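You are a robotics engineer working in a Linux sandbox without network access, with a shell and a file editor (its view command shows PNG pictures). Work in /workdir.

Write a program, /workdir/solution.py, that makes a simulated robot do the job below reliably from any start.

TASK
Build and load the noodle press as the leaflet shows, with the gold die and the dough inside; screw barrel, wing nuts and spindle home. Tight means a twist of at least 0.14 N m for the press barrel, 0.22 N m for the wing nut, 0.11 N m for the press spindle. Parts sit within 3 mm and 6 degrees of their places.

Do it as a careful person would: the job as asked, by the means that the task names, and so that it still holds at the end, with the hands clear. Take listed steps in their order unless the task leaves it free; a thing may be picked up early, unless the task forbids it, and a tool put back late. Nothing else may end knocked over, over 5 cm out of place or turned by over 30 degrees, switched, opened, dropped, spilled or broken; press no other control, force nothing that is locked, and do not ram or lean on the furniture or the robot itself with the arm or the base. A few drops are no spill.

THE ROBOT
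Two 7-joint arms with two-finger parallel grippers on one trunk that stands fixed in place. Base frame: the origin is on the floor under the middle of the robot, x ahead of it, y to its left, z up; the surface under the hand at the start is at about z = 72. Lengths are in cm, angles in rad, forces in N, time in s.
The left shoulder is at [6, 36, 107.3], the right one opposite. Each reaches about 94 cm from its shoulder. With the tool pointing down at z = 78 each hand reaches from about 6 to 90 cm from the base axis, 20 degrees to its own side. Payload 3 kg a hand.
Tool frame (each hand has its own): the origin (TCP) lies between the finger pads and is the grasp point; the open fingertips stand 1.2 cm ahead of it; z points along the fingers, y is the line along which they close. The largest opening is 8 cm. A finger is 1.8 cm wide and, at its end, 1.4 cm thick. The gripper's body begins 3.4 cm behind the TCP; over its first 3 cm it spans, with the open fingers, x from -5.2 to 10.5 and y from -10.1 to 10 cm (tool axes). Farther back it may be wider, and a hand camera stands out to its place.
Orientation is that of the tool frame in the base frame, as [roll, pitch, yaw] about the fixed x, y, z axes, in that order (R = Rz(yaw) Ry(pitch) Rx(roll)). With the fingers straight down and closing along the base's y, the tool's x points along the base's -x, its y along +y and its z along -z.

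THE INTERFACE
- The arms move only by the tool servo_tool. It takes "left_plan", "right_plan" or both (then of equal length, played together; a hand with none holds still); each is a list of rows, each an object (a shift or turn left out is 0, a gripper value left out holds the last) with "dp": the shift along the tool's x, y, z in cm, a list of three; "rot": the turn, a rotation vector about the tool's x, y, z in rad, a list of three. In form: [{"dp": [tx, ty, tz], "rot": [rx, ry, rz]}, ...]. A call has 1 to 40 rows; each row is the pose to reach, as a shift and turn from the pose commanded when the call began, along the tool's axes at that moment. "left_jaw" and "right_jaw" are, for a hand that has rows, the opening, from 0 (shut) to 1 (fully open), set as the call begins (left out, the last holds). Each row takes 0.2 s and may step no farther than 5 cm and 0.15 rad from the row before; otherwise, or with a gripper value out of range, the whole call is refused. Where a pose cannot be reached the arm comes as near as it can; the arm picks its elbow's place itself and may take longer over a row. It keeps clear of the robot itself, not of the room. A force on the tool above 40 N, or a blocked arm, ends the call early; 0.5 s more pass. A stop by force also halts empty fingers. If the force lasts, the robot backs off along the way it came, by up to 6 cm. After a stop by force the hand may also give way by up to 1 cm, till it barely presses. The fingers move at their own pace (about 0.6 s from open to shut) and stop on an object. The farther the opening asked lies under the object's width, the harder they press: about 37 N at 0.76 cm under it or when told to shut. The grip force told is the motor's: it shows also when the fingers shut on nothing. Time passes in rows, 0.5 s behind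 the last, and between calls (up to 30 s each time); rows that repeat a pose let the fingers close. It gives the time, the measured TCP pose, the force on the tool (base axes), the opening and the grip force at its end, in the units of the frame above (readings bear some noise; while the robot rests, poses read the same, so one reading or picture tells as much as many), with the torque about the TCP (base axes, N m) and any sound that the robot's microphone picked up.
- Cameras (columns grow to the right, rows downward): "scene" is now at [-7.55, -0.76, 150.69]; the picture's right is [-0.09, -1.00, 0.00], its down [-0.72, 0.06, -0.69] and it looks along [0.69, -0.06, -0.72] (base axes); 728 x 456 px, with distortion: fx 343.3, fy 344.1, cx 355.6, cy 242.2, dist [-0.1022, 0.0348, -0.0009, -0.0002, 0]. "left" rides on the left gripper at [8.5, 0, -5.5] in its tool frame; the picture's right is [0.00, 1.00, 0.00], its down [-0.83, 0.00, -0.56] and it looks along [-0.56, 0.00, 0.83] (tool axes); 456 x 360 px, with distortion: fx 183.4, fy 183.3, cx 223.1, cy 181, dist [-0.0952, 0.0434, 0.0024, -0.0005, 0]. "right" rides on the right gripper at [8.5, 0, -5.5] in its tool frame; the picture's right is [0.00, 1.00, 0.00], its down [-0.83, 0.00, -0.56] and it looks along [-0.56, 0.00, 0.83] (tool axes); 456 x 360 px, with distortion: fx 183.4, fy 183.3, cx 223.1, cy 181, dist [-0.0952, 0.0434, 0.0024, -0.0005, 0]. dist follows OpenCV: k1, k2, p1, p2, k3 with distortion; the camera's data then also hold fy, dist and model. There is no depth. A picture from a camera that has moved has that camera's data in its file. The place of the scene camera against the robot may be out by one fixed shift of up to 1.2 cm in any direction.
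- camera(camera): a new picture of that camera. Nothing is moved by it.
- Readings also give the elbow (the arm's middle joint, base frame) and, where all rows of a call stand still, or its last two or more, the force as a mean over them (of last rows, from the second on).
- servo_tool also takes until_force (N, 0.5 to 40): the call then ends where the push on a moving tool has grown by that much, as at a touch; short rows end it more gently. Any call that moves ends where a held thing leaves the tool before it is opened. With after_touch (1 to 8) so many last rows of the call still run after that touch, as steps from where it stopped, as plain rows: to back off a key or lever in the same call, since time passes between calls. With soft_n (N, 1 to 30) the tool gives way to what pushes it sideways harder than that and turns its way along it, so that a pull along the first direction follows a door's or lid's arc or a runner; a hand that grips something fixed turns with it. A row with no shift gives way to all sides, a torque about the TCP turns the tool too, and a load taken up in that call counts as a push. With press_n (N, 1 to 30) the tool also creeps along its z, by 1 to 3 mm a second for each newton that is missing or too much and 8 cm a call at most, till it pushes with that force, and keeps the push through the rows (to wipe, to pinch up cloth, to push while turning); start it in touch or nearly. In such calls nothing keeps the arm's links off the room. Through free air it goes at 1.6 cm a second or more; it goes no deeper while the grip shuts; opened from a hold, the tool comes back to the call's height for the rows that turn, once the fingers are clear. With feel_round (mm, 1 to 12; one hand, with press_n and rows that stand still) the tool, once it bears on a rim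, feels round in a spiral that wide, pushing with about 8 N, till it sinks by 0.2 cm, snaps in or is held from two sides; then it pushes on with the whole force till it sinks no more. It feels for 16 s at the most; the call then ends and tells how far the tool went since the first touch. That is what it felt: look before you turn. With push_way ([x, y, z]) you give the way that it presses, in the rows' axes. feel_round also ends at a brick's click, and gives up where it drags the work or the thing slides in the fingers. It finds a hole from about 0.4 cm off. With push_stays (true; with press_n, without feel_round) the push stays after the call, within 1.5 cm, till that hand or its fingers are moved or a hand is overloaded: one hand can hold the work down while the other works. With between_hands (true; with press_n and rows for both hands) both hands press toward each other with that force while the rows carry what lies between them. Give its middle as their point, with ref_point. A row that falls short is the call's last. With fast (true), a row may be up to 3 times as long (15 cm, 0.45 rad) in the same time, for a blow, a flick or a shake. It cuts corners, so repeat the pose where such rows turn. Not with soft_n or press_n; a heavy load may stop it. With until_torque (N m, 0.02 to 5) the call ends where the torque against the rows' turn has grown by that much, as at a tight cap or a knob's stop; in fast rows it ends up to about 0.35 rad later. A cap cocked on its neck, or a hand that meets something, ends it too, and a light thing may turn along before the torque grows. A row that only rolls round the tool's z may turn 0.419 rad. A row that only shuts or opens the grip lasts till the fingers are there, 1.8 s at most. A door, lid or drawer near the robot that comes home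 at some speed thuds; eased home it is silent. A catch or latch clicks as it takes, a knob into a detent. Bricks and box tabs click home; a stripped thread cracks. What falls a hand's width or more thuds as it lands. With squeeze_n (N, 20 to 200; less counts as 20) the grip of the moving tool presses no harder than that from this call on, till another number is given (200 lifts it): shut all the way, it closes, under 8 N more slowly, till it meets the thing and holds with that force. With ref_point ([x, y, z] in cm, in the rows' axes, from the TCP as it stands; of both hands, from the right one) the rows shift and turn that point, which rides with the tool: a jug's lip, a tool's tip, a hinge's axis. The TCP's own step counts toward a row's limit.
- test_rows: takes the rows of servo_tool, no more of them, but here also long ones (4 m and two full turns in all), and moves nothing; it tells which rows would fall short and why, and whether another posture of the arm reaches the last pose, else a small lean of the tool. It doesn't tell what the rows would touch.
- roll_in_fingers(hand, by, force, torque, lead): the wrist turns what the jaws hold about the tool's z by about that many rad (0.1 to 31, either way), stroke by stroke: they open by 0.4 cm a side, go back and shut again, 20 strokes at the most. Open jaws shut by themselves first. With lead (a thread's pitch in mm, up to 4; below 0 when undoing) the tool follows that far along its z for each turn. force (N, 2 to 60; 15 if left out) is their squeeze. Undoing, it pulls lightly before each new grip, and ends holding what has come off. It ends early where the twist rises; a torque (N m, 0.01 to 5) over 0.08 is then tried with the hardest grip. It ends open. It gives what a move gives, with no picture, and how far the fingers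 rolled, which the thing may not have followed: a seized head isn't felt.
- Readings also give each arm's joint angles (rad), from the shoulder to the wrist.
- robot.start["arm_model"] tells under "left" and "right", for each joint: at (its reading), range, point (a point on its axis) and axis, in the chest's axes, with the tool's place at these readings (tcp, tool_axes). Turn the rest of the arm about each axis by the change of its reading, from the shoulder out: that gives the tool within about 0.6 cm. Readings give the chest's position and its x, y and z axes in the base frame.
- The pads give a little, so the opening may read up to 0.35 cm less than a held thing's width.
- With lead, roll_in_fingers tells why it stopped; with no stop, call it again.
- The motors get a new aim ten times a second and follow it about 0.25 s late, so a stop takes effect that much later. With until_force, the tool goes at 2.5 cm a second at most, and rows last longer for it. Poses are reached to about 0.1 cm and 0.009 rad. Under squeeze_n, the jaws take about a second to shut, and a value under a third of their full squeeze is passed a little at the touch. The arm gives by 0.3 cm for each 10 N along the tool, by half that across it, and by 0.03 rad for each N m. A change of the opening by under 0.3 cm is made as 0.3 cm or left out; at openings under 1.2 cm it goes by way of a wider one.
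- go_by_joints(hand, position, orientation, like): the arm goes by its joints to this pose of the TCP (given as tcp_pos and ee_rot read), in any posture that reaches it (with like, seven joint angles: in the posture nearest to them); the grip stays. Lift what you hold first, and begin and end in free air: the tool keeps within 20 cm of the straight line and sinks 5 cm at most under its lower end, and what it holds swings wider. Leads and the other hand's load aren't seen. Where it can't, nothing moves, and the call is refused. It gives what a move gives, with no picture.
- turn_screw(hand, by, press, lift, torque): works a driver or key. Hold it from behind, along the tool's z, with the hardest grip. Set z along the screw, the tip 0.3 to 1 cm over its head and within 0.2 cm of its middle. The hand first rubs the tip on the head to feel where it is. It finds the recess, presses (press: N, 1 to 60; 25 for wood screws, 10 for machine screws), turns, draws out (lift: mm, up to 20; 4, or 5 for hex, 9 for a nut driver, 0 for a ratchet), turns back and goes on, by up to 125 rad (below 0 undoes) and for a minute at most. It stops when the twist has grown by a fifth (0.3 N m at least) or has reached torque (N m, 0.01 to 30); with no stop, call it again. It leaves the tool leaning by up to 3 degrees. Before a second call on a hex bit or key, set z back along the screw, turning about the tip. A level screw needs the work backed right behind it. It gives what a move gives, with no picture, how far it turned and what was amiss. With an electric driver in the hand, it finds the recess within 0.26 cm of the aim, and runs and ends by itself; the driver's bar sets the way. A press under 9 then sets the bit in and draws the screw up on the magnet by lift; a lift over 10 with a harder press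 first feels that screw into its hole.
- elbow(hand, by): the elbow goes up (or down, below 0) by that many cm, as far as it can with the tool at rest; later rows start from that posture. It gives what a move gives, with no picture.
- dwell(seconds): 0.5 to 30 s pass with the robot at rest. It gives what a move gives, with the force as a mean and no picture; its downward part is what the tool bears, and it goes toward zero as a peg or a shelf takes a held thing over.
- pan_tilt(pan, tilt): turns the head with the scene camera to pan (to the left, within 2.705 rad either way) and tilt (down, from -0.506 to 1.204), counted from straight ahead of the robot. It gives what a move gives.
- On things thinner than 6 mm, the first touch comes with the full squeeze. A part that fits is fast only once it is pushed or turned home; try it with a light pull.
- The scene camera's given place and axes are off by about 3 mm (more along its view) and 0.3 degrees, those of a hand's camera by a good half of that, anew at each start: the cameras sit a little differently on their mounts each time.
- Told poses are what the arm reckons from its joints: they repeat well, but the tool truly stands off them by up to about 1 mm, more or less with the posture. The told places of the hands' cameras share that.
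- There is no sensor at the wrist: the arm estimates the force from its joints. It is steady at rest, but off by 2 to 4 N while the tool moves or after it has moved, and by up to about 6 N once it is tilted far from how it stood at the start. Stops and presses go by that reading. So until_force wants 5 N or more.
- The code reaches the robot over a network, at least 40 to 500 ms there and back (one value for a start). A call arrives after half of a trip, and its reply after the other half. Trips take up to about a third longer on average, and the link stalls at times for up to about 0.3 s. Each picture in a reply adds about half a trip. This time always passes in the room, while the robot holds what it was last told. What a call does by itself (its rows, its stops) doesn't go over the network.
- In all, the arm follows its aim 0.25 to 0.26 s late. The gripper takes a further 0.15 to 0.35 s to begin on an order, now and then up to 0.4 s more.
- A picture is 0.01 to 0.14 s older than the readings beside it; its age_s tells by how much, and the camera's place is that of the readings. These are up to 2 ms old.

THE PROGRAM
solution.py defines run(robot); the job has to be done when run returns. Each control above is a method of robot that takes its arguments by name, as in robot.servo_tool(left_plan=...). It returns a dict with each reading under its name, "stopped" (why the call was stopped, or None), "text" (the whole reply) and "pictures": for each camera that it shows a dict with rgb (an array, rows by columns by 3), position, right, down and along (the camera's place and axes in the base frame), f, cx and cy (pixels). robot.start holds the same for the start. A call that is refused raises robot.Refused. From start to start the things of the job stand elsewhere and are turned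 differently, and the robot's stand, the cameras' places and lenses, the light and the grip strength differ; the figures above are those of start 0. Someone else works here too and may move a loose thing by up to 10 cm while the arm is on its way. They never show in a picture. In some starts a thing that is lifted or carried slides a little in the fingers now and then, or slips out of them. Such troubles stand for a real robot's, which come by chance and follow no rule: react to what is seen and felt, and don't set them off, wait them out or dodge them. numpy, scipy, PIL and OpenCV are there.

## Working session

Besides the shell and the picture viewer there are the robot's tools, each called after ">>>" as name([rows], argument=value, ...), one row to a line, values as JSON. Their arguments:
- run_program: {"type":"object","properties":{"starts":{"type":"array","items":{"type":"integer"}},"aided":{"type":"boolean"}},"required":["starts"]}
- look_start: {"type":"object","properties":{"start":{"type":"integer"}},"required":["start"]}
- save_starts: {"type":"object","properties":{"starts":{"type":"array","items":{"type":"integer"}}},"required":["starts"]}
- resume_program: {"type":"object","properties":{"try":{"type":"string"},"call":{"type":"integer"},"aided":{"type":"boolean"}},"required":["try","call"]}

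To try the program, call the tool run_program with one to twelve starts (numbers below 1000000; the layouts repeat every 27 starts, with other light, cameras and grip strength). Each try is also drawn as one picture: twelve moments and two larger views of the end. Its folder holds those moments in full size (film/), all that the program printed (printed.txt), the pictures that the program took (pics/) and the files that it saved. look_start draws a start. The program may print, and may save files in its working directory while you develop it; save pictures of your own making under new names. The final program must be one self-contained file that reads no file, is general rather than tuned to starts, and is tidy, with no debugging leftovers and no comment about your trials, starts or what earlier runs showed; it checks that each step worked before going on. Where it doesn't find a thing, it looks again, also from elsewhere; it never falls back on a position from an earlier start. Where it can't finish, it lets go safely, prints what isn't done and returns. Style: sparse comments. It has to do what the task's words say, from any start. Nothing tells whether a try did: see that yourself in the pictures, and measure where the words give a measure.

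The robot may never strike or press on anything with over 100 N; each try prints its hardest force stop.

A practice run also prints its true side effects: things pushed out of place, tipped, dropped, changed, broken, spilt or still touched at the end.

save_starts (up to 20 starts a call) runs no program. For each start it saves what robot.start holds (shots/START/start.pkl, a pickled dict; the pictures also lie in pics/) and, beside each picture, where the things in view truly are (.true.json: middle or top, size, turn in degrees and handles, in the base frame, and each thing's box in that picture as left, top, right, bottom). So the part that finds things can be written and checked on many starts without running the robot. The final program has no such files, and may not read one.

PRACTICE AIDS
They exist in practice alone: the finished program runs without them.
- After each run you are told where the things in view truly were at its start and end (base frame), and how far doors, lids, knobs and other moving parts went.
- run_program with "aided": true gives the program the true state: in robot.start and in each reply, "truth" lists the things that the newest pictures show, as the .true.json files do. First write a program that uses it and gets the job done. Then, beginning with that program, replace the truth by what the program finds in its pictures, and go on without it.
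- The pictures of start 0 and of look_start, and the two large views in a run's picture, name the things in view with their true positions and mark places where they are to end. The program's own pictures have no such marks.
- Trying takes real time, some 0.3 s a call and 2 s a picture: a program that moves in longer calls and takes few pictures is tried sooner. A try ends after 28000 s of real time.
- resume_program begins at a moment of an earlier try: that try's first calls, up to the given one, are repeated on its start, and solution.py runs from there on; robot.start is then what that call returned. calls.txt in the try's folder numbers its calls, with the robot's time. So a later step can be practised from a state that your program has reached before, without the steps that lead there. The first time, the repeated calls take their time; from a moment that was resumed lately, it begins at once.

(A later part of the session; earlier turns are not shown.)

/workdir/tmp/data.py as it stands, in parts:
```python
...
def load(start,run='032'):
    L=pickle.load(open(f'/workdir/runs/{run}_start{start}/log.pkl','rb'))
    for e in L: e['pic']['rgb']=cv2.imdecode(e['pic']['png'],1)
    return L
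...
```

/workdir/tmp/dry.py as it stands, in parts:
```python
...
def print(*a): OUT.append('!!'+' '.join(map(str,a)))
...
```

```bash
cd /workdir; cat > tmp/t12.py <<'E'
import pickle,glob,numpy as np
rows=[]
for d in sorted(glob.glob('runs/03[89]_start*')+glob.glob('runs/040_start*')):
    try: R=pickle.load(open(d+'/readings.pkl','rb'))
    except Exception as e: print(d,'no'); continue
    for a,b in zip(R,R[1:]):
        j=[v for k,v in b['opts'].items() if k.endswith('_jaw')]
        if j and 2.0<j[0]*8<2.95 and a.get('opening') and 3.2<a['opening']<3.9 and b.get('opening') and 'until_torque' not in b['opts']:
            rows.append((d[5:],j[0]*8,b['opening'],b['grasp_force'],b['time']-a['time'],a['opening'],b['call']))
for r in rows:
    if r[3]>3.1 or r[2]<2.56 or r[1]<2.6: print(*['%.2f'%x if isinstance(x,float) else x for x in r])
A=np.array([r[1:6] for r in rows])
for ask in sorted(set(np.round(A[:,0],2))):
    m=np.round(A[:,0],2)==ask; print(ask,m.sum(),'open-ask mean %.3f sd %.3f min %.2f max %.2f'%((A[m,1]-ask).mean(),(A[m,1]-ask).std(),(A[m,1]-ask).min(),(A[m,1]-ask).max()),'F max',A[m,2].max())
E
python3 tmp/t12.py
```

```text
038_start14 2.59 2.63 1.00 1.20 3.54 26
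038_start14 2.59 2.57 2.40 1.90 3.48 132
038_start14 2.59 2.60 2.20 1.90 3.51 173
038_start14 2.59 2.55 1.40 1.90 3.51 214
038_start15 2.70 2.21 10.90 1.30 3.50 84
038_start15 2.59 2.58 0.40 1.20 3.54 154
038_start15 2.53 2.55 1.60 1.40 3.50 157
038_start15 2.59 2.58 0.30 1.40 3.54 198
038_start15 2.53 2.58 2.60 1.20 3.50 201
039_start16 2.69 2.51 1.50 1.70 3.57 232
040_start7 2.50 2.54 0.10 2.70 3.24 174
2.5 1 open-ask mean 0.040 sd 0.000 min 0.04 max 0.04 F max 0.1
2.53 2 open-ask mean 0.035 sd 0.015 min 0.02 max 0.05 F max 2.6
2.59 6 open-ask mean -0.005 sd 0.025 min -0.04 max 0.04 F max 2.4
2.63 2 open-ask mean -0.010 sd 0.000 min -0.01 max -0.01 F max 1.0
2.64 9 open-ask mean 0.067 sd 0.094 min -0.06 max 0.19 F max 1.4
2.69 4 open-ask mean -0.045 sd 0.078 min -0.18 max 0.01 F max 1.5
2.7 13 open-ask mean 0.008 sd 0.157 min -0.49 max 0.15 F max 10.9
2.75 27 open-ask mean -0.004 sd 0.046 min -0.13 max 0.08 F max 2.0
2.78 6 open-ask mean 0.005 sd 0.022 min -0.02 max 0.04 F max 1.5
2.8 8 open-ask mean -0.002 sd 0.058 min -0.08 max 0.12 F max 0.8
2.81 56 open-ask mean -0.014 sd 0.070 min -0.15 max 0.18 F max 2.6
2.82 33 open-ask mean -0.032 sd 0.095 min -0.18 max 0.18 F max 3.0
2.86 42 open-ask mean 0.041 sd 0.079 min -0.14 max 0.18 F max 2.0
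2.92 42 open-ask mean 0.003 sd 0.043 min -0.11 max 0.15 F max 1.7
```

```bash
cd /workdir; cat > tmp/t12.py <<'E'
import pickle,glob,numpy as np
rows=[]
for d in sorted(glob.glob('runs/03[5-9]_start*')+glob.glob('runs/040_start*')):
    try: R=pickle.load(open(d+'/readings.pkl','rb'))
    except Exception as e: continue
    for h in ('left','right'):
        H=[r for r in R if r['hand']==h and r.get('opening') is not None]; sq=200
        for a,b,c in zip(H,H[1:],H[2:]):
            sq=b['opts'].get('squeeze_n',sq)
            j=b['opts'].get(h+'_jaw')
            if j and j*8>2 and j*8<a['opening']-0.3 and h+'_jaw' not in c['opts'] and c['grasp_force']<0.5:
                rows.append((sq,a['opening']-j*8,c['opening']-j*8,b['opening']-j*8))
A=np.array(rows); print(len(A))
for sq in sorted(set(A[:,0])):
  for lo,hi in ((0.3,1),(1,2),(2,6)):
    m=(A[:,0]==sq)&(A[:,1]>lo)&(A[:,1]<=hi)
    if m.sum(): print(sq,lo,hi,m.sum(),np.round(np.percentile(A[m,2],[0,2,10,50,90,98,100]),2),'at reply',np.round(np.percentile(A[m,3],[0,2,50]),2))
E
python3 tmp/t12.py
```

```text
227
20.0 0.3 1 110 [-0.12 -0.11 -0.03  0.02  0.15  0.17  0.19] at reply [-0.49 -0.11  0.02]
20.0 1 2 16 [-0.11 -0.11 -0.09  0.    0.16  0.18  0.18] at reply [-0.11 -0.11  0.  ]
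20.0 2 6 13 [-0.04 -0.04 -0.04  0.01  0.12  0.13  0.13] at reply [-0.04 -0.04  0.01]
28.0 0.3 1 7 [-0.04 -0.04 -0.02  0.    0.02  0.03  0.03] at reply [-0.04 -0.04  0.  ]
28.0 1 2 4 [-0.1  -0.1  -0.09 -0.03 -0.   -0.    0.  ] at reply [-0.1  -0.1  -0.03]
28.0 2 6 5 [-0.01 -0.01 -0.01  0.01  0.03  0.03  0.03] at reply [-0.01 -0.01  0.01]
200.0 0.3 1 7 [-0.03 -0.03 -0.02 -0.01  0.    0.    0.  ] at reply [-0.03 -0.03 -0.01]
200.0 1 2 13 [-0.06 -0.06 -0.04 -0.01  0.01  0.03  0.03] at reply [-0.06 -0.06 -0.01]
200.0 2 6 52 [-0.06 -0.05 -0.03 -0.01  0.03  0.05  0.05] at reply [-0.06 -0.05 -0.01]
```

```bash
cd /workdir; for r in runs/0[0-3]*; do f=$r/solution.py; [ -f $f ] && echo "$r $(md5sum < $f | cut -c1-6)"; done | awk '!s[$2]++' | tr '\n' ';'; echo; for r in 034_start1 035_start11 036_start10 037_start10; do echo "== $r"; grep -n -i -B1 -A12 "def pinch\|def hold_dough\|def grip" runs/$r/solution.py | grep -i "dough\|squeeze\|jaw" | head -12; done; grep -n -i "dough" tmp/e[1-5].py | head -30
```

```text
runs/003_start0 ab8b99;runs/004_start0 9bc8b5;runs/005_start0 009dd2;runs/006_start16 d4cba1;runs/007_start16 c5242d;runs/008_start16 0df1dc;runs/009_start16 5542d2;runs/010_start16 8cc725;runs/011_start16 117f1d;runs/012_start16 28efed;runs/013_start43 ec1784;runs/014_start43 ed781b;runs/015_start43 713aad;runs/016_start43 c308f2;runs/017_start43 592ec5;runs/018_start43 7ab6bb;runs/019_start43 c224d4;runs/020_start43 93f2ae;runs/021_start43 c9294d;runs/022_start43 6fc24c;runs/023_start43 61c919;runs/024_start43 4fc7df;runs/025_start43 10c413;runs/026_start0 9e1075;runs/027_start43 311bfb;runs/028_start43 388e55;runs/029_start0 a5dd00;runs/030_start27 a5d53b;runs/031_start27 dbcffc;runs/032_start27 968d2d;runs/033_start14 a08c65;runs/034_start1 89a163;runs/035_start11 3f4f0a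;runs/036_start10 0362a6;runs/037_start10 6b0372;runs/038_start10 b1bc46;runs/039_start1 47f214;
== 034_start1
1333-    if part.kind == 'dough':
1334-        hand.set_jaw(DOUGH_GRIP, 4, squeeze_n=LIGHT_GRIP)
== 035_start11
1392-    if part.kind == 'dough':
1393-        hand.set_jaw(grasp.hold.width + 0.55, squeeze_n=LIGHT_GRIP)
1394-        hand.set_jaw(grasp.hold.width)
== 036_start10
1421-    if part.kind == 'dough':
== 037_start10
1421-    if part.kind == 'dough':
tmp/e3.py:72:sub(G,"hand.line(shifted(hand.T, 4.5 * Z), 1.5)","hand.line(shifted(hand.T, (4.5 if part.kind == 'dough' else 3) * Z), 1.5)")
tmp/e3.py:73:sub(G,"cell.follow_load(hand, hand.look()) > LEAST_SCORE['dough'])","cell.follow_load(hand, hand.look()))")
tmp/e3.py:76:sub(C,"        return rating(result.thing, [view], [])\n","        return result.share + rating(result.thing, [view], []) > (0.4 if hand.load.kind == 'dough' else 0.65)\n")
tmp/e3.py:77:sub(C,"'die': 0.45, 'dough': 0.3,","'die': 0.45, 'nut': 0.42, 'dough': 0.3,")
tmp/e5.py:53:cut(C,'    def inspect(','    def dough_is_in','''    def inspect(self, part, grasp):
```

```bash
cd /workdir; for r in 02{0,2,4}_start43 01{2}_start16; do echo "== $r"; grep -n -i "dough" runs/$r/solution.py | head -8; done; ls runs/012_start16 runs/020_start43; grep -il "squeeze_n" runs/0[0-2]*/solution.py | tr '\n' ' '; sed -n 1415,1428p runs/036_start10/solution.py; python3 - <<'E'
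import pickle,glob
for d in sorted(glob.glob('/workdir/runs/03[5-7]_start*')):
    try: R=pickle.load(open(d+'/readings.pkl','rb'))
    except Exception as e: continue
    out=[]
    for i,(a,b) in enumerate(zip(R,R[1:])):
        j=[v for k,v in b['opts'].items() if k.endswith('_jaw')]
        if j and 2.0<j[0]*8<2.95 and b.get('opening') and b['opening']<3.0 and abs(j[0]*8-2.5)>0.01 and a.get('opening') and a['opening']>3:
            out.append('%.2f>%.2f: %.2f F%.1f, next %.2f F%.1f'%(a['opening'],j[0]*8,b['opening'],b['grasp_force'],R[i+2].get('opening') or 0,R[i+2].get('grasp_force') or 0))
    print(d[-11:],out)
E
```

```text
== 020_start43
== 022_start43
== 024_start43
== 01{2}_start16
runs/012_start16:
al.pkl
al.png
bar2.pkl
bar2.png
barover.pkl
barover.png
br2.pkl
br2.png
br3.pkl
br3.png
br4.pkl
br4.png
brover.pkl
brover.png
calls.txt
die2.pkl
die2.png
die3.pkl
die3.png
dieover.pkl
dieover.png
film
film.png
pics
printed.txt
solution.py

runs/020_start43:
a0.pkl
a0.png
a1.pkl
a1.png
a2.pkl
a2.png
a3.pkl
a3.png
a4.pkl
a4.png
a5.pkl
a5.png
a6.pkl
a6.png
calls.txt
film
film.png
pics
printed.txt
solution.py
runs/007_start16/solution.py runs/008_start16/solution.py runs/009_start16/solution.py runs/010_start16/solution.py runs/011_start16/solution.py runs/013_start43/solution.py runs/014_start43/solution.py runs/015_start43/solution.py runs/016_start43/solution.py runs/017_start43/solution.py runs/018_start43/solution.py runs/019_start43/solution.py runs/020_start43/solution.py runs/021_start43/solution.py runs/022_start43/solution.py runs/023_start43/solution.py runs/024_start43/solution.py runs/025_start43/solution.py runs/027_start43/solution.py runs/028_start43/solution.py runs/029_start0/solution.py runs/029_start1/solution.py runs/029_start2/solution.py runs/029_start3/solution.py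         if hand.p[2] < grasp.T[2, 3] + 0.4:
            break
    else:
        raise Trouble(f'the fingers did not get down beside the {part.kind}')
    if on_floor:
        hand.rise(0.1)
    if part.kind == 'dough':
        for _ in range(4):
            if hand.opening > grasp.hold.width + 0.1:
                hand.set_jaw(grasp.hold.width + 0.55, squeeze_n=LIGHT_GRIP)
                hand.set_jaw(grasp.hold.width)
    else:
        hand.set_jaw(0, squeeze_n=LIGHT_GRIP if part.kind == 'cup' else FULL_GRIP)
    note('grip', part.kind, hand.opening, None, hand.reading('grasp_force'), hand.p - grasp.T[:3, 3])
037_start10 ['3.40>2.90: 2.92 F0.6, next 0.00 F0.0', '3.32>2.90: 2.86 F0.2, next 0.00 F0.0', '4.16>2.90: 2.86 F0.0, next 0.00 F0.0', '4.16>2.86: 2.86 F0.0, next 0.00 F0.0', '3.36>2.86: 2.86 F0.1, next 0.00 F0.0', '3.36>2.86: 2.86 F0.0, next 0.00 F0.0', '4.16>2.83: 2.88 F0.0, next 0.00 F0.0', '3.38>2.83: 2.88 F0.1, next 0.00 F0.0', '3.38>2.83: 2.88 F0.1, next 0.00 F0.0', '3.38>2.90: 2.88 F0.0, next 0.00 F0.0', '4.18>2.90: 2.88 F0.0, next 0.00 F0.0', '3.38>2.90: 2.88 F0.0, next 0.00 F0.0', '3.38>2.86: 2.88 F0.1, next 0.00 F0.0', '4.18>2.86: 2.88 F0.2, next 0.00 F0.0', '3.38>2.86: 2.88 F0.0, next 0.00 F0.0', '4.18>2.83: 2.80 F0.8, next 0.00 F0.0', '3.32>2.83: 2.82 F0.5, next 0.00 F0.0', '3.32>2.83: 2.82 F0.0, next 0.00 F0.0', '3.32>2.86: 2.82 F0.1, next 0.00 F0.0', '3.32>2.86: 2.82 F0.3, next 0.00 F0.0', '4.22>2.86: 2.82 F0.0, next 0.00 F0.0', '3.32>2.83: 2.82 F0.1, next 0.00 F0.0', '3.32>2.83: 2.82 F0.0, next 0.00 F0.0', '4.22>2.83: 2.82 F0.0, next 0.00 F0.0', '4.22>2.80: 2.82 F0.1, next 0.00 F0.0', '3.32>2.80: 2.82 F0.0, next 0.00 F0.0', '3.32>2.80: 2.82 F0.2, next 0.00 F0.0', '3.32>2.86: 2.82 F0.1, next 0.00 F0.0', '4.22>2.86: 2.84 F0.1, next 0.00 F0.0', '3.34>2.86: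 2.84 F0.1, next 0.00 F0.0', '3.34>2.83: 2.84 F0.0, next 0.00 F0.0', '3.34>2.83: 2.84 F0.1, next 0.00 F0.0', '4.24>2.83: 2.84 F0.0, next 0.00 F0.0', '3.34>2.80: 2.84 F0.0, next 0.00 F0.0', '3.34>2.80: 2.84 F0.0, next 0.00 F0.0', '4.24>2.80: 2.84 F0.1, next 0.00 F0.0', '3.34>2.86: 2.84 F0.1, next 0.00 F0.0', '3.34>2.86: 2.84 F0.1, next 0.00 F0.0', '4.24>2.86: 2.84 F0.0, next 0.00 F0.0', '3.34>2.83: 2.84 F0.1, next 0.00 F0.0', '4.24>2.83: 2.84 F0.0, next 0.00 F0.0', '3.34>2.83: 2.84 F0.0, next 0.00 F0.0', '4.24>2.80: 2.84 F0.1, next 0.00 F0.0', '3.34>2.80: 2.84 F0.2, next 0.00 F0.0', '3.34>2.80: 2.84 F0.1, next 0.00 F0.0', '3.34>2.78: 2.78 F0.7, next 0.00 F0.0', '4.18>2.78: 2.76 F0.9, next 0.00 F0.0', '3.36>2.78: 2.80 F0.9, next 0.00 F0.0', '3.30>2.74: 2.76 F1.5, next 0.00 F0.0', '3.36>2.74: 2.58 F2.3, next 0.00 F0.0', '4.16>2.74: 2.78 F1.8, next 0.00 F0.0', '3.40>2.78: 2.80 F0.2, next 0.00 F0.0', '4.20>2.78: 2.80 F0.5, next 0.00 F0.0', '3.32>2.78: 2.80 F0.1, next 0.00 F0.0', '3.32>2.74: 2.80 F3.1, next 0.00 F0.0', '3.40>2.74: 2.80 F2.7, next 0.00 F0.0', '4.20>2.74: 2.78 F2.0, next 0.00 F0.0', '3.40>2.78: 2.80 F0.1, next 0.00 F0.0', '4.20>2.78: 2.82 F0.1, next 0.00 F0.0', '3.32>2.78: 2.82 F0.0, next 0.00 F0.0', '4.22>2.74: 2.80 F1.6, next 0.00 F0.0', '3.40>2.74: 2.80 F2.7, next 0.00 F0.0', '3.40>2.74: 2.78 F2.2, next 0.00 F0.0']
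037_start12 []
037_start14 ['4.19>2.90: 2.89 F0.8, next 0.00 F0.0', '3.38>2.90: 2.91 F0.1, next 0.00 F0.0', '3.30>2.90: 2.91 F0.7, next 0.00 F0.0', '4.21>2.86: 2.86 F1.1, next 0.00 F0.0', '3.35>2.86: 2.86 F0.7, next 0.00 F0.0', '3.38>2.86: 2.81 F0.0, next 0.00 F0.0', '4.21>2.83: 2.81 F0.1, next 0.00 F0.0', '3.30>2.83: 2.81 F0.0, next 0.00 F0.0', '3.30>2.83: 2.81 F0.1, next 0.00 F0.0', '3.30>2.90: 2.91 F0.0, next 0.00 F0.0', '3.30>2.90: 2.91 F0.0, next 0.00 F0.0', '4.21>2.90: 2.91 F0.1, next 0.00 F0.0', '4.21>2.86: 2.81 F0.1, next 0.00 F0.0', '3.33>2.86: 2.81 F0.0, next 0.00 F0.0', '3.33>2.86: 2.81 F0.1, next 0.00 F0.0', '3.33>2.83: 2.81 F0.0, next 0.00 F0.0', '4.21>2.83: 2.81 F0.0, next 0.00 F0.0', '3.33>2.83: 2.81 F0.1, next 0.00 F0.0', '3.33>2.86: 2.81 F0.0, next 0.00 F0.0', '3.33>2.86: 2.81 F0.1, next 0.00 F0.0', '4.21>2.86: 2.83 F0.0, next 0.00 F0.0', '4.24>2.83: 2.83 F0.0, next 0.00 F0.0', '3.33>2.83: 2.83 F0.0, next 0.00 F0.0', '3.33>2.83: 2.83 F0.0, next 0.00 F0.0', '3.33>2.80: 2.83 F0.1, next 0.00 F0.0', '3.33>2.80: 2.83 F0.0, next 0.00 F0.0', '4.24>2.80: 2.83 F0.0, next 0.00 F0.0', '3.33>2.86: 2.83 F0.0, next 0.00 F0.0', '3.33>2.86: 2.83 F0.1, next 0.00 F0.0', '4.24>2.86: 2.83 F0.0, next 0.00 F0.0', '3.33>2.83: 2.83 F0.1, next 0.00 F0.0', '3.33>2.83: 2.83 F0.1, next 0.00 F0.0', '4.24>2.83: 2.81 F0.0, next 0.00 F0.0', '4.21>2.80: 2.81 F0.1, next 0.00 F0.0', '3.33>2.80: 2.81 F0.0, next 0.00 F0.0', '3.33>2.80: 2.81 F0.0, next 0.00 F0.0', '4.21>2.86: 2.81 F0.0, next 0.00 F0.0', '3.33>2.86: 2.81 F0.1, next 0.00 F0.0', '3.33>2.86: 2.81 F0.0, next 0.00 F0.0', '3.33>2.83: 2.81 F0.1, next 0.00 F0.0', '4.21>2.83: 2.81 F0.1, next 0.00 F0.0', '3.33>2.83: 2.81 F0.1, next 0.00 F0.0', '4.21>2.80: 2.81 F0.0, next 0.00 F0.0', '3.30>2.80: 2.81 F0.0, next 0.00 F0.0', '3.30>2.80: 2.81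 F0.0, next 0.00 F0.0', '3.30>2.78: 2.81 F0.1, next 0.00 F0.0', '4.21>2.78: 2.81 F0.0, next 0.00 F0.0', '3.30>2.78: 2.81 F0.0, next 0.00 F0.0', '3.30>2.74: 2.73 F0.8, next 0.00 F0.0', '3.33>2.74: 2.76 F0.6, next 0.00 F0.0', '4.24>2.74: 2.83 F0.0, next 0.00 F0.0', '3.33>2.78: 2.76 F0.3, next 0.00 F0.0', '3.35>2.78: 2.76 F0.1, next 0.00 F0.0', '4.16>2.78: 2.76 F0.1, next 0.00 F0.0', '3.35>2.74: 2.76 F0.1, next 0.00 F0.0', '3.35>2.74: 2.76 F0.0, next 0.00 F0.0', '4.16>2.74: 2.76 F0.0, next 0.00 F0.0', '3.35>2.78: 2.76 F0.1, next 0.00 F0.0', '3.35>2.78: 2.76 F0.0, next 0.00 F0.0', '4.16>2.78: 2.76 F0.0, next 0.00 F0.0', '3.35>2.74: 2.76 F0.0, next 0.00 F0.0', '4.16>2.74: 2.76 F0.1, next 0.00 F0.0', '3.35>2.74: 2.76 F0.0, next 0.00 F0.0']
037_start15 ['3.40>2.90: 2.92 F0.5, next 0.00 F0.0', '4.22>2.90: 2.86 F0.0, next 0.00 F0.0', '3.37>2.90: 2.86 F0.1, next 0.00 F0.0', '3.37>2.86: 2.86 F0.0, next 0.00 F0.0', '3.37>2.86: 2.86 F0.0, next 0.00 F0.0', '4.15>2.86: 2.86 F0.1, next 0.00 F0.0', '4.15>2.83: 2.86 F0.0, next 0.00 F0.0', '3.37>2.83: 2.86 F0.1, next 0.00 F0.0', '3.37>2.83: 2.86 F0.0, next 0.00 F0.0', '4.15>2.90: 2.86 F0.1, next 0.00 F0.0', '3.37>2.90: 2.86 F0.1, next 0.00 F0.0', '3.37>2.90: 2.86 F0.0, next 0.00 F0.0', '3.37>2.86: 2.86 F0.1, next 0.00 F0.0', '4.15>2.86: 2.86 F0.1, next 0.00 F0.0', '3.37>2.86: 2.86 F0.1, next 0.00 F0.0', '3.37>2.83: 2.86 F0.0, next 0.00 F0.0', '4.15>2.83: 2.86 F0.1, next 0.00 F0.0', '3.37>2.83: 2.86 F0.1, next 0.00 F0.0', '4.15>2.86: 2.86 F0.1, next 0.00 F0.0', '3.37>2.86: 2.86 F0.1, next 0.00 F0.0', '3.37>2.86: 2.86 F0.0, next 0.00 F0.0', '3.37>2.83: 2.86 F0.0, next 0.00 F0.0', '3.37>2.83: 2.86 F0.0, next 0.00 F0.0', '4.15>2.83: 2.86 F0.1, next 0.00 F0.0', '3.37>2.80: 2.79 F0.2, next 0.00 F0.0', '4.18>2.80: 2.79 F0.2, next 0.00 F0.0', '3.30>2.80: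 2.82 F0.1, next 0.00 F0.0', '4.22>2.86: 2.82 F0.1, next 0.00 F0.0', '3.33>2.86: 2.86 F0.4, next 0.00 F0.0', '3.33>2.86: 2.86 F0.0, next 0.00 F0.0', '3.33>2.83: 2.86 F0.0, next 0.00 F0.0', '3.33>2.83: 2.86 F0.0, next 0.00 F0.0', '4.25>2.83: 2.86 F0.0, next 0.00 F0.0', '3.33>2.80: 2.86 F0.1, next 0.00 F0.0', '3.33>2.80: 2.86 F0.1, next 0.00 F0.0', '4.25>2.80: 2.86 F0.0, next 0.00 F0.0', '4.25>2.86: 2.86 F0.0, next 0.00 F0.0', '3.33>2.86: 2.86 F0.0, next 0.00 F0.0', '3.33>2.86: 2.86 F0.2, next 0.00 F0.0', '3.33>2.83: 2.86 F0.1, next 0.00 F0.0', '4.25>2.83: 2.86 F0.0, next 0.00 F0.0', '3.33>2.83: 2.86 F0.1, next 0.00 F0.0', '4.25>2.80: 2.86 F0.1, next 0.00 F0.0', '3.33>2.80: 2.86 F0.1, next 0.00 F0.0', '3.33>2.80: 2.86 F0.0, next 0.00 F0.0', '3.33>2.78: 2.75 F0.8, next 0.00 F0.0', '4.15>2.78: 2.79 F0.5, next 0.00 F0.0', '3.37>2.78: 2.79 F0.6, next 0.00 F0.0', '3.40>2.74: 2.72 F1.0, next 0.00 F0.0', '3.33>2.74: 2.75 F1.0, next 0.00 F0.0', '4.15>2.74: 2.58 F1.2, next 0.00 F0.0', '3.40>2.78: 2.82 F0.0, next 0.00 F0.0', '3.30>2.78: 2.82 F0.1, next 0.00 F0.0', '4.22>2.78: 2.58 F1.4, next 0.00 F0.0', '4.22>2.74: 2.72 F1.0, next 0.00 F0.0', '3.33>2.74: 2.75 F0.4, next 0.00 F0.0', '3.37>2.74: 2.72 F0.0, next 0.00 F0.0', '3.33>2.78: 2.72 F0.0, next 0.00 F0.0', '4.22>2.78: 2.72 F0.0, next 0.00 F0.0', '3.33>2.78: 2.72 F0.2, next 0.00 F0.0', '3.33>2.74: 2.75 F0.0, next 0.00 F0.0', '3.33>2.74: 2.75 F0.0, next 0.00 F0.0', '4.25>2.74: 2.75 F0.1, next 0.00 F0.0']
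037_start16 ['3.34>2.90: 2.93 F0.1, next 0.00 F0.0', '3.34>2.90: 2.93 F0.1, next 0.00 F0.0', '4.26>2.90: 2.93 F0.2, next 0.00 F0.0', '4.26>2.86: 2.85 F0.8, next 0.00 F0.0', '3.34>2.86: 2.89 F0.1, next 0.00 F0.0', '3.38>2.86: 2.89 F0.2, next 0.00 F0.0', '4.18>2.83: 2.89 F0.0, next 0.00 F0.0', '3.38>2.83: 2.89 F0.0, next 0.00 F0.0', '3.38>2.83: 2.89 F0.0, next 0.00 F0.0', '4.22>2.90: 2.93 F0.0, next 0.00 F0.0', '3.34>2.90: 2.93 F0.1, next 0.00 F0.0', '3.34>2.90: 2.93 F0.0, next 0.00 F0.0', '4.22>2.86: 2.81 F0.1, next 0.00 F0.0', '3.34>2.86: 2.81 F0.0, next 0.00 F0.0', '3.34>2.86: 2.81 F0.0, next 0.00 F0.0', '3.34>2.83: 2.81 F0.0, next 0.00 F0.0', '4.22>2.83: 2.81 F0.0, next 0.00 F0.0', '3.34>2.83: 2.81 F0.1, next 0.00 F0.0', '3.34>2.86: 2.81 F0.0, next 0.00 F0.0', '3.34>2.86: 2.81 F0.1, next 0.00 F0.0', '4.22>2.86: 2.85 F0.0, next 0.00 F0.0', '4.26>2.83: 2.85 F0.0, next 0.00 F0.0', '3.34>2.83: 2.85 F0.1, next 0.00 F0.0', '3.34>2.83: 2.85 F0.0, next 0.00 F0.0', '4.26>2.80: 2.85 F0.0, next 0.00 F0.0', '3.34>2.80: 2.85 F0.1, next 0.00 F0.0', '3.34>2.80: 2.85 F0.0, next 0.00 F0.0', '3.34>2.86: 2.85 F0.1, next 0.00 F0.0', '3.34>2.86: 2.85 F0.0, next 0.00 F0.0', '4.26>2.86: 2.81 F0.0, next 0.00 F0.0', '3.31>2.83: 2.81 F0.1, next 0.00 F0.0', '3.31>2.83: 2.81 F0.1, next 0.00 F0.0', '4.22>2.83: 2.81 F0.0, next 0.00 F0.0', '3.31>2.80: 2.81 F0.0, next 0.00 F0.0', '4.22>2.80: 2.77 F0.7, next 0.00 F0.0', '3.38>2.80: 2.77 F0.3, next 0.00 F0.0', '3.38>2.86: 2.89 F0.0, next 0.00 F0.0', '4.18>2.86: 2.89 F0.0, next 0.00 F0.0', '3.38>2.86: 2.89 F0.1, next 0.00 F0.0', '3.38>2.83: 2.89 F0.0, next 0.00 F0.0', '3.38>2.83: 2.89 F0.1, next 0.00 F0.0', '4.18>2.83: 2.81 F0.0, next 0.00 F0.0', '3.38>2.80: 2.89 F0.0, next 0.00 F0.0', '4.22>2.80: 2.77 F0.5, next 0.00 F0.0', '3.38>2.80: 2.77 F0.3, next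 0.00 F0.0', '3.38>2.78: 2.77 F0.0, next 0.00 F0.0', '4.18>2.78: 2.77 F0.1, next 0.00 F0.0', '3.38>2.78: 2.89 F0.1, next 0.00 F0.0', '3.38>2.74: 2.77 F0.0, next 0.00 F0.0', '4.18>2.74: 2.77 F1.2, next 0.00 F0.0', '3.38>2.74: 2.89 F0.0, next 0.00 F0.0', '3.38>2.78: 2.89 F0.1, next 0.00 F0.0', '3.38>2.78: 2.77 F0.5, next 0.00 F0.0', '4.18>2.78: 2.77 F0.1, next 0.00 F0.0', '4.18>2.74: 2.77 F0.1, next 0.00 F0.0', '3.38>2.74: 2.77 F0.0, next 0.00 F0.0', '3.38>2.74: 2.89 F0.1, next 0.00 F0.0', '4.18>2.78: 2.81 F0.0, next 0.00 F0.0', '3.31>2.78: 2.81 F0.1, next 0.00 F0.0', '3.31>2.78: 2.81 F0.1, next 0.00 F0.0', '3.31>2.74: 2.74 F0.5, next 0.00 F0.0', '3.34>2.74: 2.74 F0.4, next 0.00 F0.0', '4.26>2.74: 2.77 F1.2, next 0.00 F0.0']
037_start18 ['3.39>2.90: 2.91 F0.2, next 0.00 F0.0', '4.22>2.90: 2.70 F1.7, next 0.00 F0.0', '3.39>2.86: 2.69 F2.5, next 0.00 F0.0', '3.38>2.86: 2.69 F1.8, next 0.00 F0.0', '4.18>2.86: 2.69 F1.7, next 0.00 F0.0', '3.38>2.83: 2.66 F1.6, next 0.00 F0.0', '3.34>2.83: 2.83 F0.0, next 0.00 F0.0', '4.22>2.83: 2.85 F0.0, next 0.00 F0.0', '4.24>2.90: 2.94 F0.1, next 0.00 F0.0', '3.34>2.90: 2.94 F0.0, next 0.00 F0.0', '3.34>2.90: 2.94 F0.0, next 0.00 F0.0', '4.24>2.86: 2.85 F0.1, next 0.00 F0.0', '3.34>2.86: 2.85 F0.0, next 0.00 F0.0', '3.34>2.86: 2.85 F0.1, next 0.00 F0.0', '3.34>2.83: 2.85 F0.0, next 0.00 F0.0', '4.24>2.83: 2.85 F0.1, next 0.00 F0.0', '3.34>2.83: 2.85 F0.1, next 0.00 F0.0', '3.34>2.86: 2.85 F0.0, next 0.00 F0.0', '3.34>2.86: 2.85 F0.1, next 0.00 F0.0', '4.24>2.86: 2.86 F0.0, next 0.00 F0.0', '4.16>2.83: 2.86 F0.0, next 0.00 F0.0', '3.38>2.83: 2.86 F0.0, next 0.00 F0.0', '3.38>2.83: 2.86 F0.2, next 0.00 F0.0', '3.38>2.80: 2.77 F0.1, next 0.00 F0.0', '4.18>2.80: 2.77 F0.0, next 0.00 F0.0', '3.38>2.80: 2.86 F0.0, next 0.00 F0.0', '3.38>2.86: 2.86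 F0.1, next 0.00 F0.0', '4.18>2.86: 2.82 F0.0, next 0.00 F0.0', '3.31>2.86: 2.82 F0.1, next 0.00 F0.0', '3.31>2.83: 2.82 F0.0, next 0.00 F0.0', '4.21>2.83: 2.82 F0.1, next 0.00 F0.0', '3.31>2.83: 2.82 F0.1, next 0.00 F0.0', '3.31>2.80: 2.82 F0.1, next 0.00 F0.0', '4.21>2.80: 2.82 F0.1, next 0.00 F0.0', '3.31>2.80: 2.82 F0.0, next 0.00 F0.0', '4.21>2.86: 2.82 F0.0, next 0.00 F0.0', '3.33>2.86: 2.82 F0.0, next 0.00 F0.0', '3.33>2.86: 2.82 F0.1, next 0.00 F0.0', '4.22>2.83: 2.85 F0.0, next 0.00 F0.0', '3.34>2.83: 2.85 F0.1, next 0.00 F0.0', '3.34>2.83: 2.85 F0.0, next 0.00 F0.0', '3.34>2.80: 2.85 F0.1, next 0.00 F0.0', '3.34>2.80: 2.85 F0.1, next 0.00 F0.0', '4.24>2.80: 2.88 F0.0, next 0.00 F0.0', '4.18>2.78: 2.78 F0.0, next 0.00 F0.0', '3.38>2.78: 2.78 F0.0, next 0.00 F0.0', '3.38>2.78: 2.82 F0.0, next 0.00 F0.0', '4.21>2.74: 2.70 F0.1, next 0.00 F0.0', '3.31>2.74: 2.70 F0.1, next 0.00 F0.0', '3.31>2.74: 2.82 F0.0, next 0.00 F0.0', '3.31>2.78: 2.82 F0.1, next 0.00 F0.0', '3.31>2.78: 2.82 F0.1, next 0.00 F0.0', '4.21>2.78: 2.82 F0.0, next 0.00 F0.0', '3.31>2.74: 2.70 F0.1, next 0.00 F0.0', '4.21>2.74: 2.74 F0.1, next 0.00 F0.0', '3.33>2.74: 2.83 F0.1, next 0.00 F0.0', '3.33>2.78: 2.83 F0.1, next 0.00 F0.0', '3.33>2.78: 2.74 F0.0, next 0.00 F0.0', '4.22>2.78: 2.74 F0.1, next 0.00 F0.0', '3.33>2.74: 2.74 F0.2, next 0.00 F0.0', '3.33>2.74: 2.83 F0.2, next 0.00 F0.0', '4.22>2.74: 2.74 F0.1, next 0.00 F0.0']
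/037_start4 ['3.33>2.90: 2.69 F2.2, next 0.00 F0.0', '3.40>2.90: 2.92 F1.0, next 0.00 F0.0', '4.22>2.90: 2.92 F0.6, next 0.00 F0.0', '4.25>2.86: 2.69 F1.4, next 0.00 F0.0', '3.37>2.86: 2.69 F1.8, next 0.00 F0.0', '3.37>2.86: 2.69 F1.9, next 0.00 F0.0', '3.37>2.83: 2.69 F2.2, next 0.00 F0.0', '3.37>2.83: 2.69 F1.5, next 0.00 F0.0', '4.18>2.83: 2.69 F1.8, next 0.00 F0.0', '3.40>2.90: 2.92 F0.7, next 0.00 F0.0', '4.22>2.90: 2.89 F1.6, next 0.00 F0.0', '3.37>2.90: 2.89 F0.6, next 0.00 F0.0', '4.22>2.86: 2.69 F1.2, next 0.00 F0.0', '3.37>2.86: 2.86 F0.0, next 0.00 F0.0', '3.37>2.86: 2.86 F0.1, next 0.00 F0.0', '3.37>2.83: 2.86 F0.0, next 0.00 F0.0', '3.37>2.83: 2.86 F0.1, next 0.00 F0.0', '4.18>2.83: 2.86 F0.1, next 0.00 F0.0', '3.37>2.86: 2.86 F0.0, next 0.00 F0.0', '4.18>2.86: 2.86 F0.1, next 0.00 F0.0', '3.37>2.86: 2.86 F0.0, next 0.00 F0.0', '4.18>2.83: 2.82 F0.1, next 0.00 F0.0', '3.33>2.83: 2.82 F0.0, next 0.00 F0.0', '3.33>2.83: 2.82 F0.1, next 0.00 F0.0', '4.22>2.80: 2.82 F0.1, next 0.00 F0.0', '3.30>2.80: 2.82 F0.0, next 0.00 F0.0', '3.30>2.80: 2.82 F0.1, next 0.00 F0.0', '3.30>2.86: 2.82 F0.0, next 0.00 F0.0', '3.30>2.86: 2.82 F0.0, next 0.00 F0.0', '4.22>2.86: 2.82 F0.0, next 0.00 F0.0', '4.22>2.83: 2.82 F0.0, next 0.00 F0.0', '3.30>2.83: 2.82 F0.1, next 0.00 F0.0', '3.30>2.83: 2.82 F0.0, next 0.00 F0.0', '3.30>2.80: 2.82 F0.1, next 0.00 F0.0', '4.22>2.80: 2.82 F0.1, next 0.00 F0.0', '3.30>2.80: 2.82 F0.0, next 0.00 F0.0', '4.22>2.86: 2.82 F0.1, next 0.00 F0.0', '3.30>2.86: 2.82 F0.1, next 0.00 F0.0', '3.30>2.86: 2.82 F0.1, next 0.00 F0.0', '3.30>2.83: 2.82 F0.0, next 0.00 F0.0', '3.30>2.83: 2.82 F0.1, next 0.00 F0.0', '4.22>2.83: 2.79 F0.0, next 0.00 F0.0', '4.22>2.80: 2.86 F0.0, next 0.00 F0.0', '3.37>2.80: 2.86 F0.0, next 0.00 F0.0', '3.37>2.80: 2.86 F0.1, next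 0.00 F0.0', '3.37>2.78: 2.75 F0.9, next 0.00 F0.0', '3.37>2.78: 2.79 F0.4, next 0.00 F0.0', '4.18>2.78: 2.79 F0.0, next 0.00 F0.0', '3.37>2.74: 2.75 F1.3, next 0.00 F0.0', '3.37>2.74: 2.75 F1.3, next 0.00 F0.0', '4.18>2.74: 2.79 F0.1, next 0.00 F0.0', '3.37>2.78: 2.79 F0.2, next 0.00 F0.0', '4.18>2.78: 2.79 F0.1, next 0.00 F0.0', '3.37>2.78: 2.79 F0.1, next 0.00 F0.0', '4.18>2.74: 2.79 F0.2, next 0.00 F0.0', '3.37>2.74: 2.75 F0.9, next 0.00 F0.0', '3.37>2.74: 2.75 F0.5, next 0.00 F0.0', '4.18>2.78: 2.79 F0.0, next 0.00 F0.0', '3.37>2.78: 2.79 F0.2, next 0.00 F0.0', '3.37>2.78: 2.79 F0.0, next 0.00 F0.0', '3.37>2.74: 2.79 F0.1, next 0.00 F0.0', '4.18>2.74: 2.79 F0.1, next 0.00 F0.0', '3.37>2.74: 2.89 F0.1, next 0.00 F0.0']
/037_start8 []grep: runs/01{2}_start16/solution.py: No such file or directory
```

```bash
cd /workdir; tail -n 32 runs/037_start10/solution.py | cut -c1-200; echo ......; tail -n 25 runs/038_start10/solution.py | cut -c1-200
```

```text
    tryto(N,'neutral'); q=h.reading('joint angles')
    byj(N,[2.7,0.1,-2.7,2.2,0,1,0]); J(h,'flipped')
    tryto(tool([73,3,96],0.),'far left'); tryto(tool([80,-40,85],0.),'far right')
    cell.reply=rb.elbow(hand='right',by=30); J(h,'elbow up')
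    tryto(N,'neutral'); byj(N,[0,0,0,2.2,0,1,0]); J(h,'unflipped')
    tryto(tool([73,3,96],0.),'far left'); tryto(tool([80,-40,85],0.),'far right')
    cell.reply=rb.elbow(hand='right',by=-8); J(h,'elbow down')
    tryto(tool([73,-20,96],0.),'after'); tryto(tool([80,-40,85],0.),'far right')
    tryto(N,'neutral'); byj(N,[-2.7,0.1,2.7,2.2,0,1,0]); J(h,'flipped')
    tryto(tool([73,3,96],0.),'far left'); tryto(tool([80,-40,85],0.),'far right')
    tryto(tool([60,-30,104],1.5),'near'); byj(h.T,[0,0,0,2.2,0,1,-1.5]); J(h,'unflipped')
def drag_test(cell,y0):
    h=cell.hands['left']; cell.loose=[t for t in cell.loose if t.kind!='yoke']
    def at(x,y,z,yaw,lean=0.62):
        R=tool([0,0,0],yaw,np.cross(level(np.array(yaw)),Z)*lean)[:3,:3]
        return pose(np.array([x,y,z])-R@np.array([0.9,0,1.25]),R)
    for p,q in y0:
        T=at(*p); log('spare',posture('left',T)[0],strain('left',T[None],2,cell.obstacles()))
        h.go(shifted(T,5*Z),2.0); tr(h,'yoke')
        h.touch_down(shifted(T,-0.8*Z),6,0.2); log('touch',h.p-T[:3,3],h.reading('contact_force'))
        goal=shifted(at(*q),(h.p[2]-T[2,3])*Z)
        s=h.line(goal,0.4,press_n=4,push_way=list(map(float,-h.T[2,:3]))); log('dragged',s,h.p-goal[:3,3],h.reading('contact_force'))
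        h.rise(5); tr(h,'yoke')
def run(robot):
    try:
        cell=truth_cell(Spy(robot)); b=cell.known('bridge').p; d=[t for t in cell.loose if t.kind=='dough']
        L=tl(robot.start); cup=[t['centre'] for t in L if t['name']=='noodle cup']
        if cell.home[1]>1: drag_test(cell,[((89.9,18,73.4,-0.1),(89.3,11,73.4,-0.1)),((89.3,13,73.4,-0.2),(84,14.5,73.4,-0.2))])
        elif not d or cell.home[1]<-12: flip_test(cell)
        else: dough_test(cell)
    except Exception: print(traceback.format_exc()[-1500:])
    pickle.dump(DEV['log'],open('log.pkl','wb')); pickle.dump(DEV.get('readings'),open('readings.pkl','wb'))
......
    h=cell.hands['right']; d=cell.known('dough')
    for k in range(6):
        G=grasps(d,cell.obstacles(d),['right'],'seat')
        for t in d.tried_grasps: G=[g for g in G if abs(g.T[:3,1]@t[:3,1])<0.95] or G
        g=G[0]; d.tried_grasps.append(g.T)
        h.go(shifted(g.T,4*Z),4.6); c=tr(h,'dough')[0]
        T=shifted(g.T,(np.array(c[0])-d.p)*[1,1,0]+np.random.default_rng(k).normal(size=3)*[.07,.07,0]); h.settle(shifted(T,3*Z)); h.touch_down(T,8,0.45)
        try: pinch_dough(h,True)
        except Trouble as e: log(e)
        T=h.T; h.rise(1.0); F=[]
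        for i in range(4):
            h.line(shifted(T,np.array([.6*(-1)**i,0,1.0]))@spin(.3*(-1)**i)); cell.reply=cell.robot.dwell(seconds=3); F.append('%.2f/%.1f'%(h.opening,h.reading('grasp_force')))
        h.line(shifted(T,1.0*Z)); e=tr(h,'dough')
        log('HOLD',c[1],*F,e); h.line(shifted(T,0.05*Z),0.3); h.set_jaw(4.6); h.rise(4)
def run(robot):
    try:
        cell=truth_cell(Spy(robot))
        if cell.home[1,3]>1:
            for n,h in cell.hands.items(): h.go(aimed(np.array([69,22*-SIDES[n],105]),0,.42),8); calibrate([h.look()]) 
            cell.loose=[t for t in cell.loose if t.kind!='yoke']; cell.search_near('yoke',np.array([89.7,13.7,73]),4)
            move_aside(cell,cell.known('bridge'))
            move_aside(cell,cell.known('yoke'))
        else: dough_test(cell)
    except Exception: print(traceback.format_exc()[-1500:])
    pickle.dump(DEV['log'],open('log.pkl','wb')); pickle.dump(DEV.get('readings'),open('readings.pkl','wb'))
```

```bash
cd /workdir; grep -n -A22 "^def dough_test" runs/037_start10/solution.py | cut -c1-220; head -c 1500 runs/037_start10/log.txt; cat tmp/truthcell.py | head -30
```

```text
1989:def dough_test(cell):
1990-    h=cell.hands['right']; d=cell.known('dough'); g=grasps(d,cell.obstacles(d),['right'],'seat')[0]
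1991-    h.go(shifted(g.T,5*Z),4.6); h.touch_down(g.T,8,0.45); h.settle(g.T)
1992-    rng=np.random.default_rng(int(d.p[0]*10))
1993-    for askeds in [(2.95,2.9,2.86,2.83)]*2+[(2.86,2.83,2.8)]*3+[(2.78,2.74)]*3:
1994-        for asked in askeds:
1995-            for sq,via in rng.permutation([(20,3.35),(200,3.35),(20,4.2)]):
1996-                h.set_jaw(float(via),squeeze_n=float(sq)); o0=h.opening; t0=cell.reply['time']
1997-                h.set_jaw(asked); o1,f1,t1=h.opening,h.reading('grasp_force'),cell.reply['time']-t0
1998-                cell.reply=cell.robot.dwell(seconds=0.5)
1999-                log('D %.2f %d %.2f from %.2f -> %.2f %.1f in %.1f then %.2f %.1f'%(asked,sq,via,o0,o1,f1,t1,h.opening,h.reading('grasp_force')))
2000-                if h.opening<2.45: h.set_jaw(4.6); h.rise(6); return
2001-    h.set_jaw(4.6); h.rise(6)
2002-def flip_test(cell):
2003-    h=cell.hands['right']; rb=cell.robot
2004-    def byj(T,like):
2005-        try:
2006-            cell.reply=rb.go_by_joints(hand=h.name,position=list(map(float,T[:3,3])),orientation=list(map(float,Rotation.from_matrix(T[:3,:3]).as_euler('xyz'))),like=like); log(cell.reply['text'][:300].replace('\n',
2007-        except rb.Refused as e: log('refused',e)
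2008-    def tryto(T,tag):
2009-        try: h.go(T)
2010-        except Trouble as e: log('trouble',e)
2011-        J(h,tag)
D 2.95 200 3.35 from 3.40 -> 3.00 0.1 in 1.6 then 3.00 0.0
D 2.95 20 3.35 from 3.40 -> 3.00 0.2 in 1.6 then 3.00 0.1
D 2.95 20 4.20 from 4.20 -> 3.00 0.0 in 1.5 then 3.00 0.0
D 2.90 20 3.35 from 3.40 -> 2.92 0.6 in 5.9 then 2.92 0.6
D 2.90 200 3.35 from 3.32 -> 2.86 0.2 in 2.3 then 2.86 0.0
D 2.90 20 4.20 from 4.16 -> 2.86 0.0 in 1.7 then 2.86 0.1
D 2.86 20 4.20 from 4.16 -> 2.86 0.0 in 1.7 then 2.86 0.0
D 2.86 20 3.35 from 3.36 -> 2.86 0.1 in 1.6 then 2.86 0.0
D 2.86 200 3.35 from 3.36 -> 2.86 0.0 in 1.5 then 2.86 0.0
D 2.83 20 4.20 from 4.16 -> 2.88 0.0 in 1.6 then 2.88 0.0
D 2.83 200 3.35 from 3.38 -> 2.88 0.1 in 1.3 then 2.88 0.0
D 2.83 20 3.35 from 3.38 -> 2.88 0.1 in 1.3 then 2.88 0.1
D 2.95 200 3.35 from 3.38 -> 2.98 0.0 in 1.6 then 2.98 0.1
D 2.95 20 3.35 from 3.38 -> 2.98 0.0 in 1.5 then 2.98 0.1
D 2.95 20 4.20 from 4.18 -> 2.98 0.1 in 1.7 then 2.98 0.0
D 2.90 200 3.35 from 3.38 -> 2.88 0.0 in 1.4 then 2.88 0.0
D 2.90 20 4.20 from 4.18 -> 2.88 0.0 in 1.5 then 2.88 0.0
D 2.90 20 3.35 from 3.38 -> 2.88 0.0 in 1.5 then 2.88 0.0
D 2.86 200 3.35 from 3.38 -> 2.88 0.1 in 1.6 then 2.88 0.1
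D 2.86 20 4.20 from 4.18 -> 2.88 0.2 in 1.7 then 2.88 0.1
D 2.86 20 3.35 from 3.38 -> 2.88 0.0 in 1.4 then 2.88 0.0
D 2.83 20 4.20 from 4.18 -> 2.80 0.8 in 1.8 then 2.80 0.1
D 2.83 200 3.35 from 3.32 -> 2.82 0.5 in 1.5 then 2.82 0.3
D 2.83 20 3.35 from 3.32 -> 2.82 0.0 in 1.4 then 2.82 0.1
D 2.86 20 3.35 from 3.32 -> 2.82 0.1 in 1.4 then 2.82 0.0
D 2.86 200 3.35 from 3.32 -> 2.82 0.3 in 1def from_truth(L,y0=None):
    st=[t for t in L if t['name']=='noodle press kit board']
    y0=st[0]['centre'][1] if st else -3.0 if y0 is None else y0
    q=spin(-np.pi/2)[:3,:3]
    W=[Thing('board',pose([73,y0,72.6],q)),Thing('rails',pose([78,y0+21.5,72.6],q)),Thing('block',pose([82.5,y0-26,72.6],q))]
    if not any(t['name']=='press stand' for t in L): W.append(Thing('stand',pose([77.5,y0,72.6],q)))
    for t in L:
        if 'leaflet' in t['name']: W.append(Thing('leaflet',pose([*t['centre'][:2],72],turn(Z*np.radians(t['yaw'])))@pose([0,-9.65,0])))
        k=NAMES.get(t['name'])
        if k in (None,'board') or 'yaw' not in t: continue
        c=np.array(t['centre'],float); yaw=np.radians(t['yaw']); tl=np.radians(t['tilt'])
        if k in (None,'board'): continue
        R=turn(Z*yaw)
        if k=='stand': c[2]=72.6
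        elif t['tilt']>45:
            R=R@turn(X*tl)
            if k=='nut' and t['tilt']==90 and t['foot_top_z'][1]-t['foot_top_z'][0]>2.5: R=R@turn(Z*0.35)
        elif t['tilt']>0:
            if k in('yoke','bridge'): R=R@turn(Y*tl) if t['tilt']<10 or k=='bridge' and 0 else R@turn(X*tl*(-1 if k=='bridge' else 1))
            else:
                d=np.array([(c[0]-73)/15,(c[1]-y0)/32]); o=np.zeros(3); i=np.abs(d).argmax(); o[i]=np.sign(d[i])
                R=turn(np.cross(Z,o)*tl)@R
        W.append(Thing(k,pose(c,R)))
    return W

def truth_cell(robot):
    cell=Cell(robot); L=list(tl(robot.start))
    for n,h in cell.hands.items():
        calibrate([View(robot.start['pictures'][n],h.T,h.opening,h.lens)])
    W=from_truth(L); DEV['truth']=L
```

```bash
cd /workdir; cat runs/037_start*/log.txt | grep "^D " | python3 -c "
import sys,numpy as np
A=np.array([[float(x) for x in (l.split()[1],l.split()[2],l.split()[3],l.split()[7],l.split()[8],l.split()[10],l.split()[12],l.split()[13])] for l in sys.stdin])
for sq,via in ((20,3.35),(200,3.35),(20,4.2)):
    m=(A[:,1]==sq)&(A[:,2]==via); B=A[m]; c=np.maximum(B[:,4],B[:,7])>0.45
    for nm,C in (('touch',B[c]),('free',B[~c])):
        print(sq,via,nm,len(C),'err',np.round(np.percentile(C[:,6]-C[:,0],[0,10,25,50,75,90,100]),2),'t',np.round(np.percentile(C[:,5],[50,90,100]),1),'F',np.percentile(C[:,7],[10,50,90,100]))
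"; grep -h "^D " runs/037_start10/log.txt | tail -n 14; grep -h "^D " runs/037_start18/log.txt | head -n 16
```

```text
20 3.35 touch 24 err [-0.14 -0.02 -0.01  0.01  0.03  0.08  0.12] t [1.4 4.6 6. ] F [0.13 0.7  1.86 2.4 ]
20 3.35 free 114 err [-0.06 -0.04 -0.01  0.01  0.04  0.06  0.15] t [1.4 1.7 2.3] F [0.  0.  0.1 0.4]
200 3.35 touch 25 err [-0.17 -0.04 -0.01  0.01  0.02  0.08  0.12] t [1.4 5.7 5.8] F [0.1  0.6  1.72 2.7 ]
200 3.35 free 113 err [-0.06 -0.04 -0.02  0.01  0.03  0.04  0.06] t [1.4 1.6 6. ] F [0.  0.  0.1 0.3]
20 4.2 touch 30 err [-0.17 -0.07 -0.03 -0.    0.03  0.1   0.12] t [1.6 2.  2.2] F [0.   0.75 2.   2.3 ]
20 4.2 free 108 err [-0.06 -0.04 -0.02  0.    0.03  0.05  0.09] t [1.6 1.8 5.7] F [0.  0.1 0.1 0.4]
D 2.74 200 3.35 from 3.36 -> 2.58 2.3 in 1.4 then 2.86 0.0
D 2.74 20 4.20 from 4.16 -> 2.78 1.8 in 1.5 then 2.80 1.7
D 2.78 200 3.35 from 3.40 -> 2.80 0.2 in 6.0 then 2.80 0.0
D 2.78 20 4.20 from 4.20 -> 2.80 0.5 in 1.5 then 2.80 0.0
D 2.78 20 3.35 from 3.32 -> 2.80 0.1 in 2.3 then 2.80 0.1
D 2.74 20 3.35 from 3.32 -> 2.80 3.1 in 1.6 then 2.80 2.3
D 2.74 200 3.35 from 3.40 -> 2.80 2.7 in 1.6 then 2.80 2.3
D 2.74 20 4.20 from 4.20 -> 2.78 2.0 in 1.7 then 2.80 2.3
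D 2.78 20 3.35 from 3.40 -> 2.80 0.1 in 6.0 then 2.80 0.5
D 2.78 20 4.20 from 4.20 -> 2.82 0.1 in 1.8 then 2.82 0.1
D 2.78 200 3.35 from 3.32 -> 2.82 0.0 in 1.5 then 2.82 0.0
D 2.74 20 4.20 from 4.22 -> 2.80 1.6 in 1.8 then 2.80 2.0
D 2.74 200 3.35 from 3.40 -> 2.80 2.7 in 1.5 then 2.80 2.7
D 2.74 20 3.35 from 3.40 -> 2.78 2.2 in 1.4 then 2.80 2.4
D 2.95 20 4.20 from 4.19 -> 2.91 0.7 in 2.1 then 2.91 0.5
D 2.95 200 3.35 from 3.31 -> 2.93 0.4 in 1.0 then 2.91 0.5
D 2.95 20 3.35 from 3.33 -> 2.94 0.6 in 1.0 then 2.94 0.7
D 2.90 20 3.35 from 3.34 -> 3.01 0.0 in 2.1 then 3.01 0.1
D 2.90 200 3.35 from 3.39 -> 2.91 0.2 in 5.8 then 2.91 1.0
D 2.90 20 4.20 from 4.22 -> 2.70 1.7 in 1.6 then 3.01 0.0
D 2.86 20 3.35 from 3.39 -> 2.69 2.5 in 1.2 then 2.98 0.1
D 2.86 200 3.35 from 3.38 -> 2.69 1.8 in 1.4 then 2.69 1.8
D 2.86 20 4.20 from 4.18 -> 2.69 1.7 in 1.4 then 2.98 0.0
D 2.83 200 3.35 from 3.38 -> 2.66 1.6 in 1.5 then 2.94 0.1
D 2.83 20 3.35 from 3.34 -> 2.83 0.0 in 2.2 then 2.83 0.0
D 2.83 20 4.20 from 4.22 -> 2.85 0.0 in 1.8 then 2.85 0.0
D 2.95 20 3.35 from 3.34 -> 2.94 0.1 in 1.5 then 2.94 0.0
D 2.95 20 4.20 from 4.24 -> 2.94 0.0 in 1.6 then 2.94 0.1
D 2.95 200 3.35 from 3.34 -> 2.94 0.0 in 1.0 then 2.94 0.1
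D 2.90 20 4.20 from 4.24 -> 2.94 0.1 in 1.4 then 2.94 0.0
```

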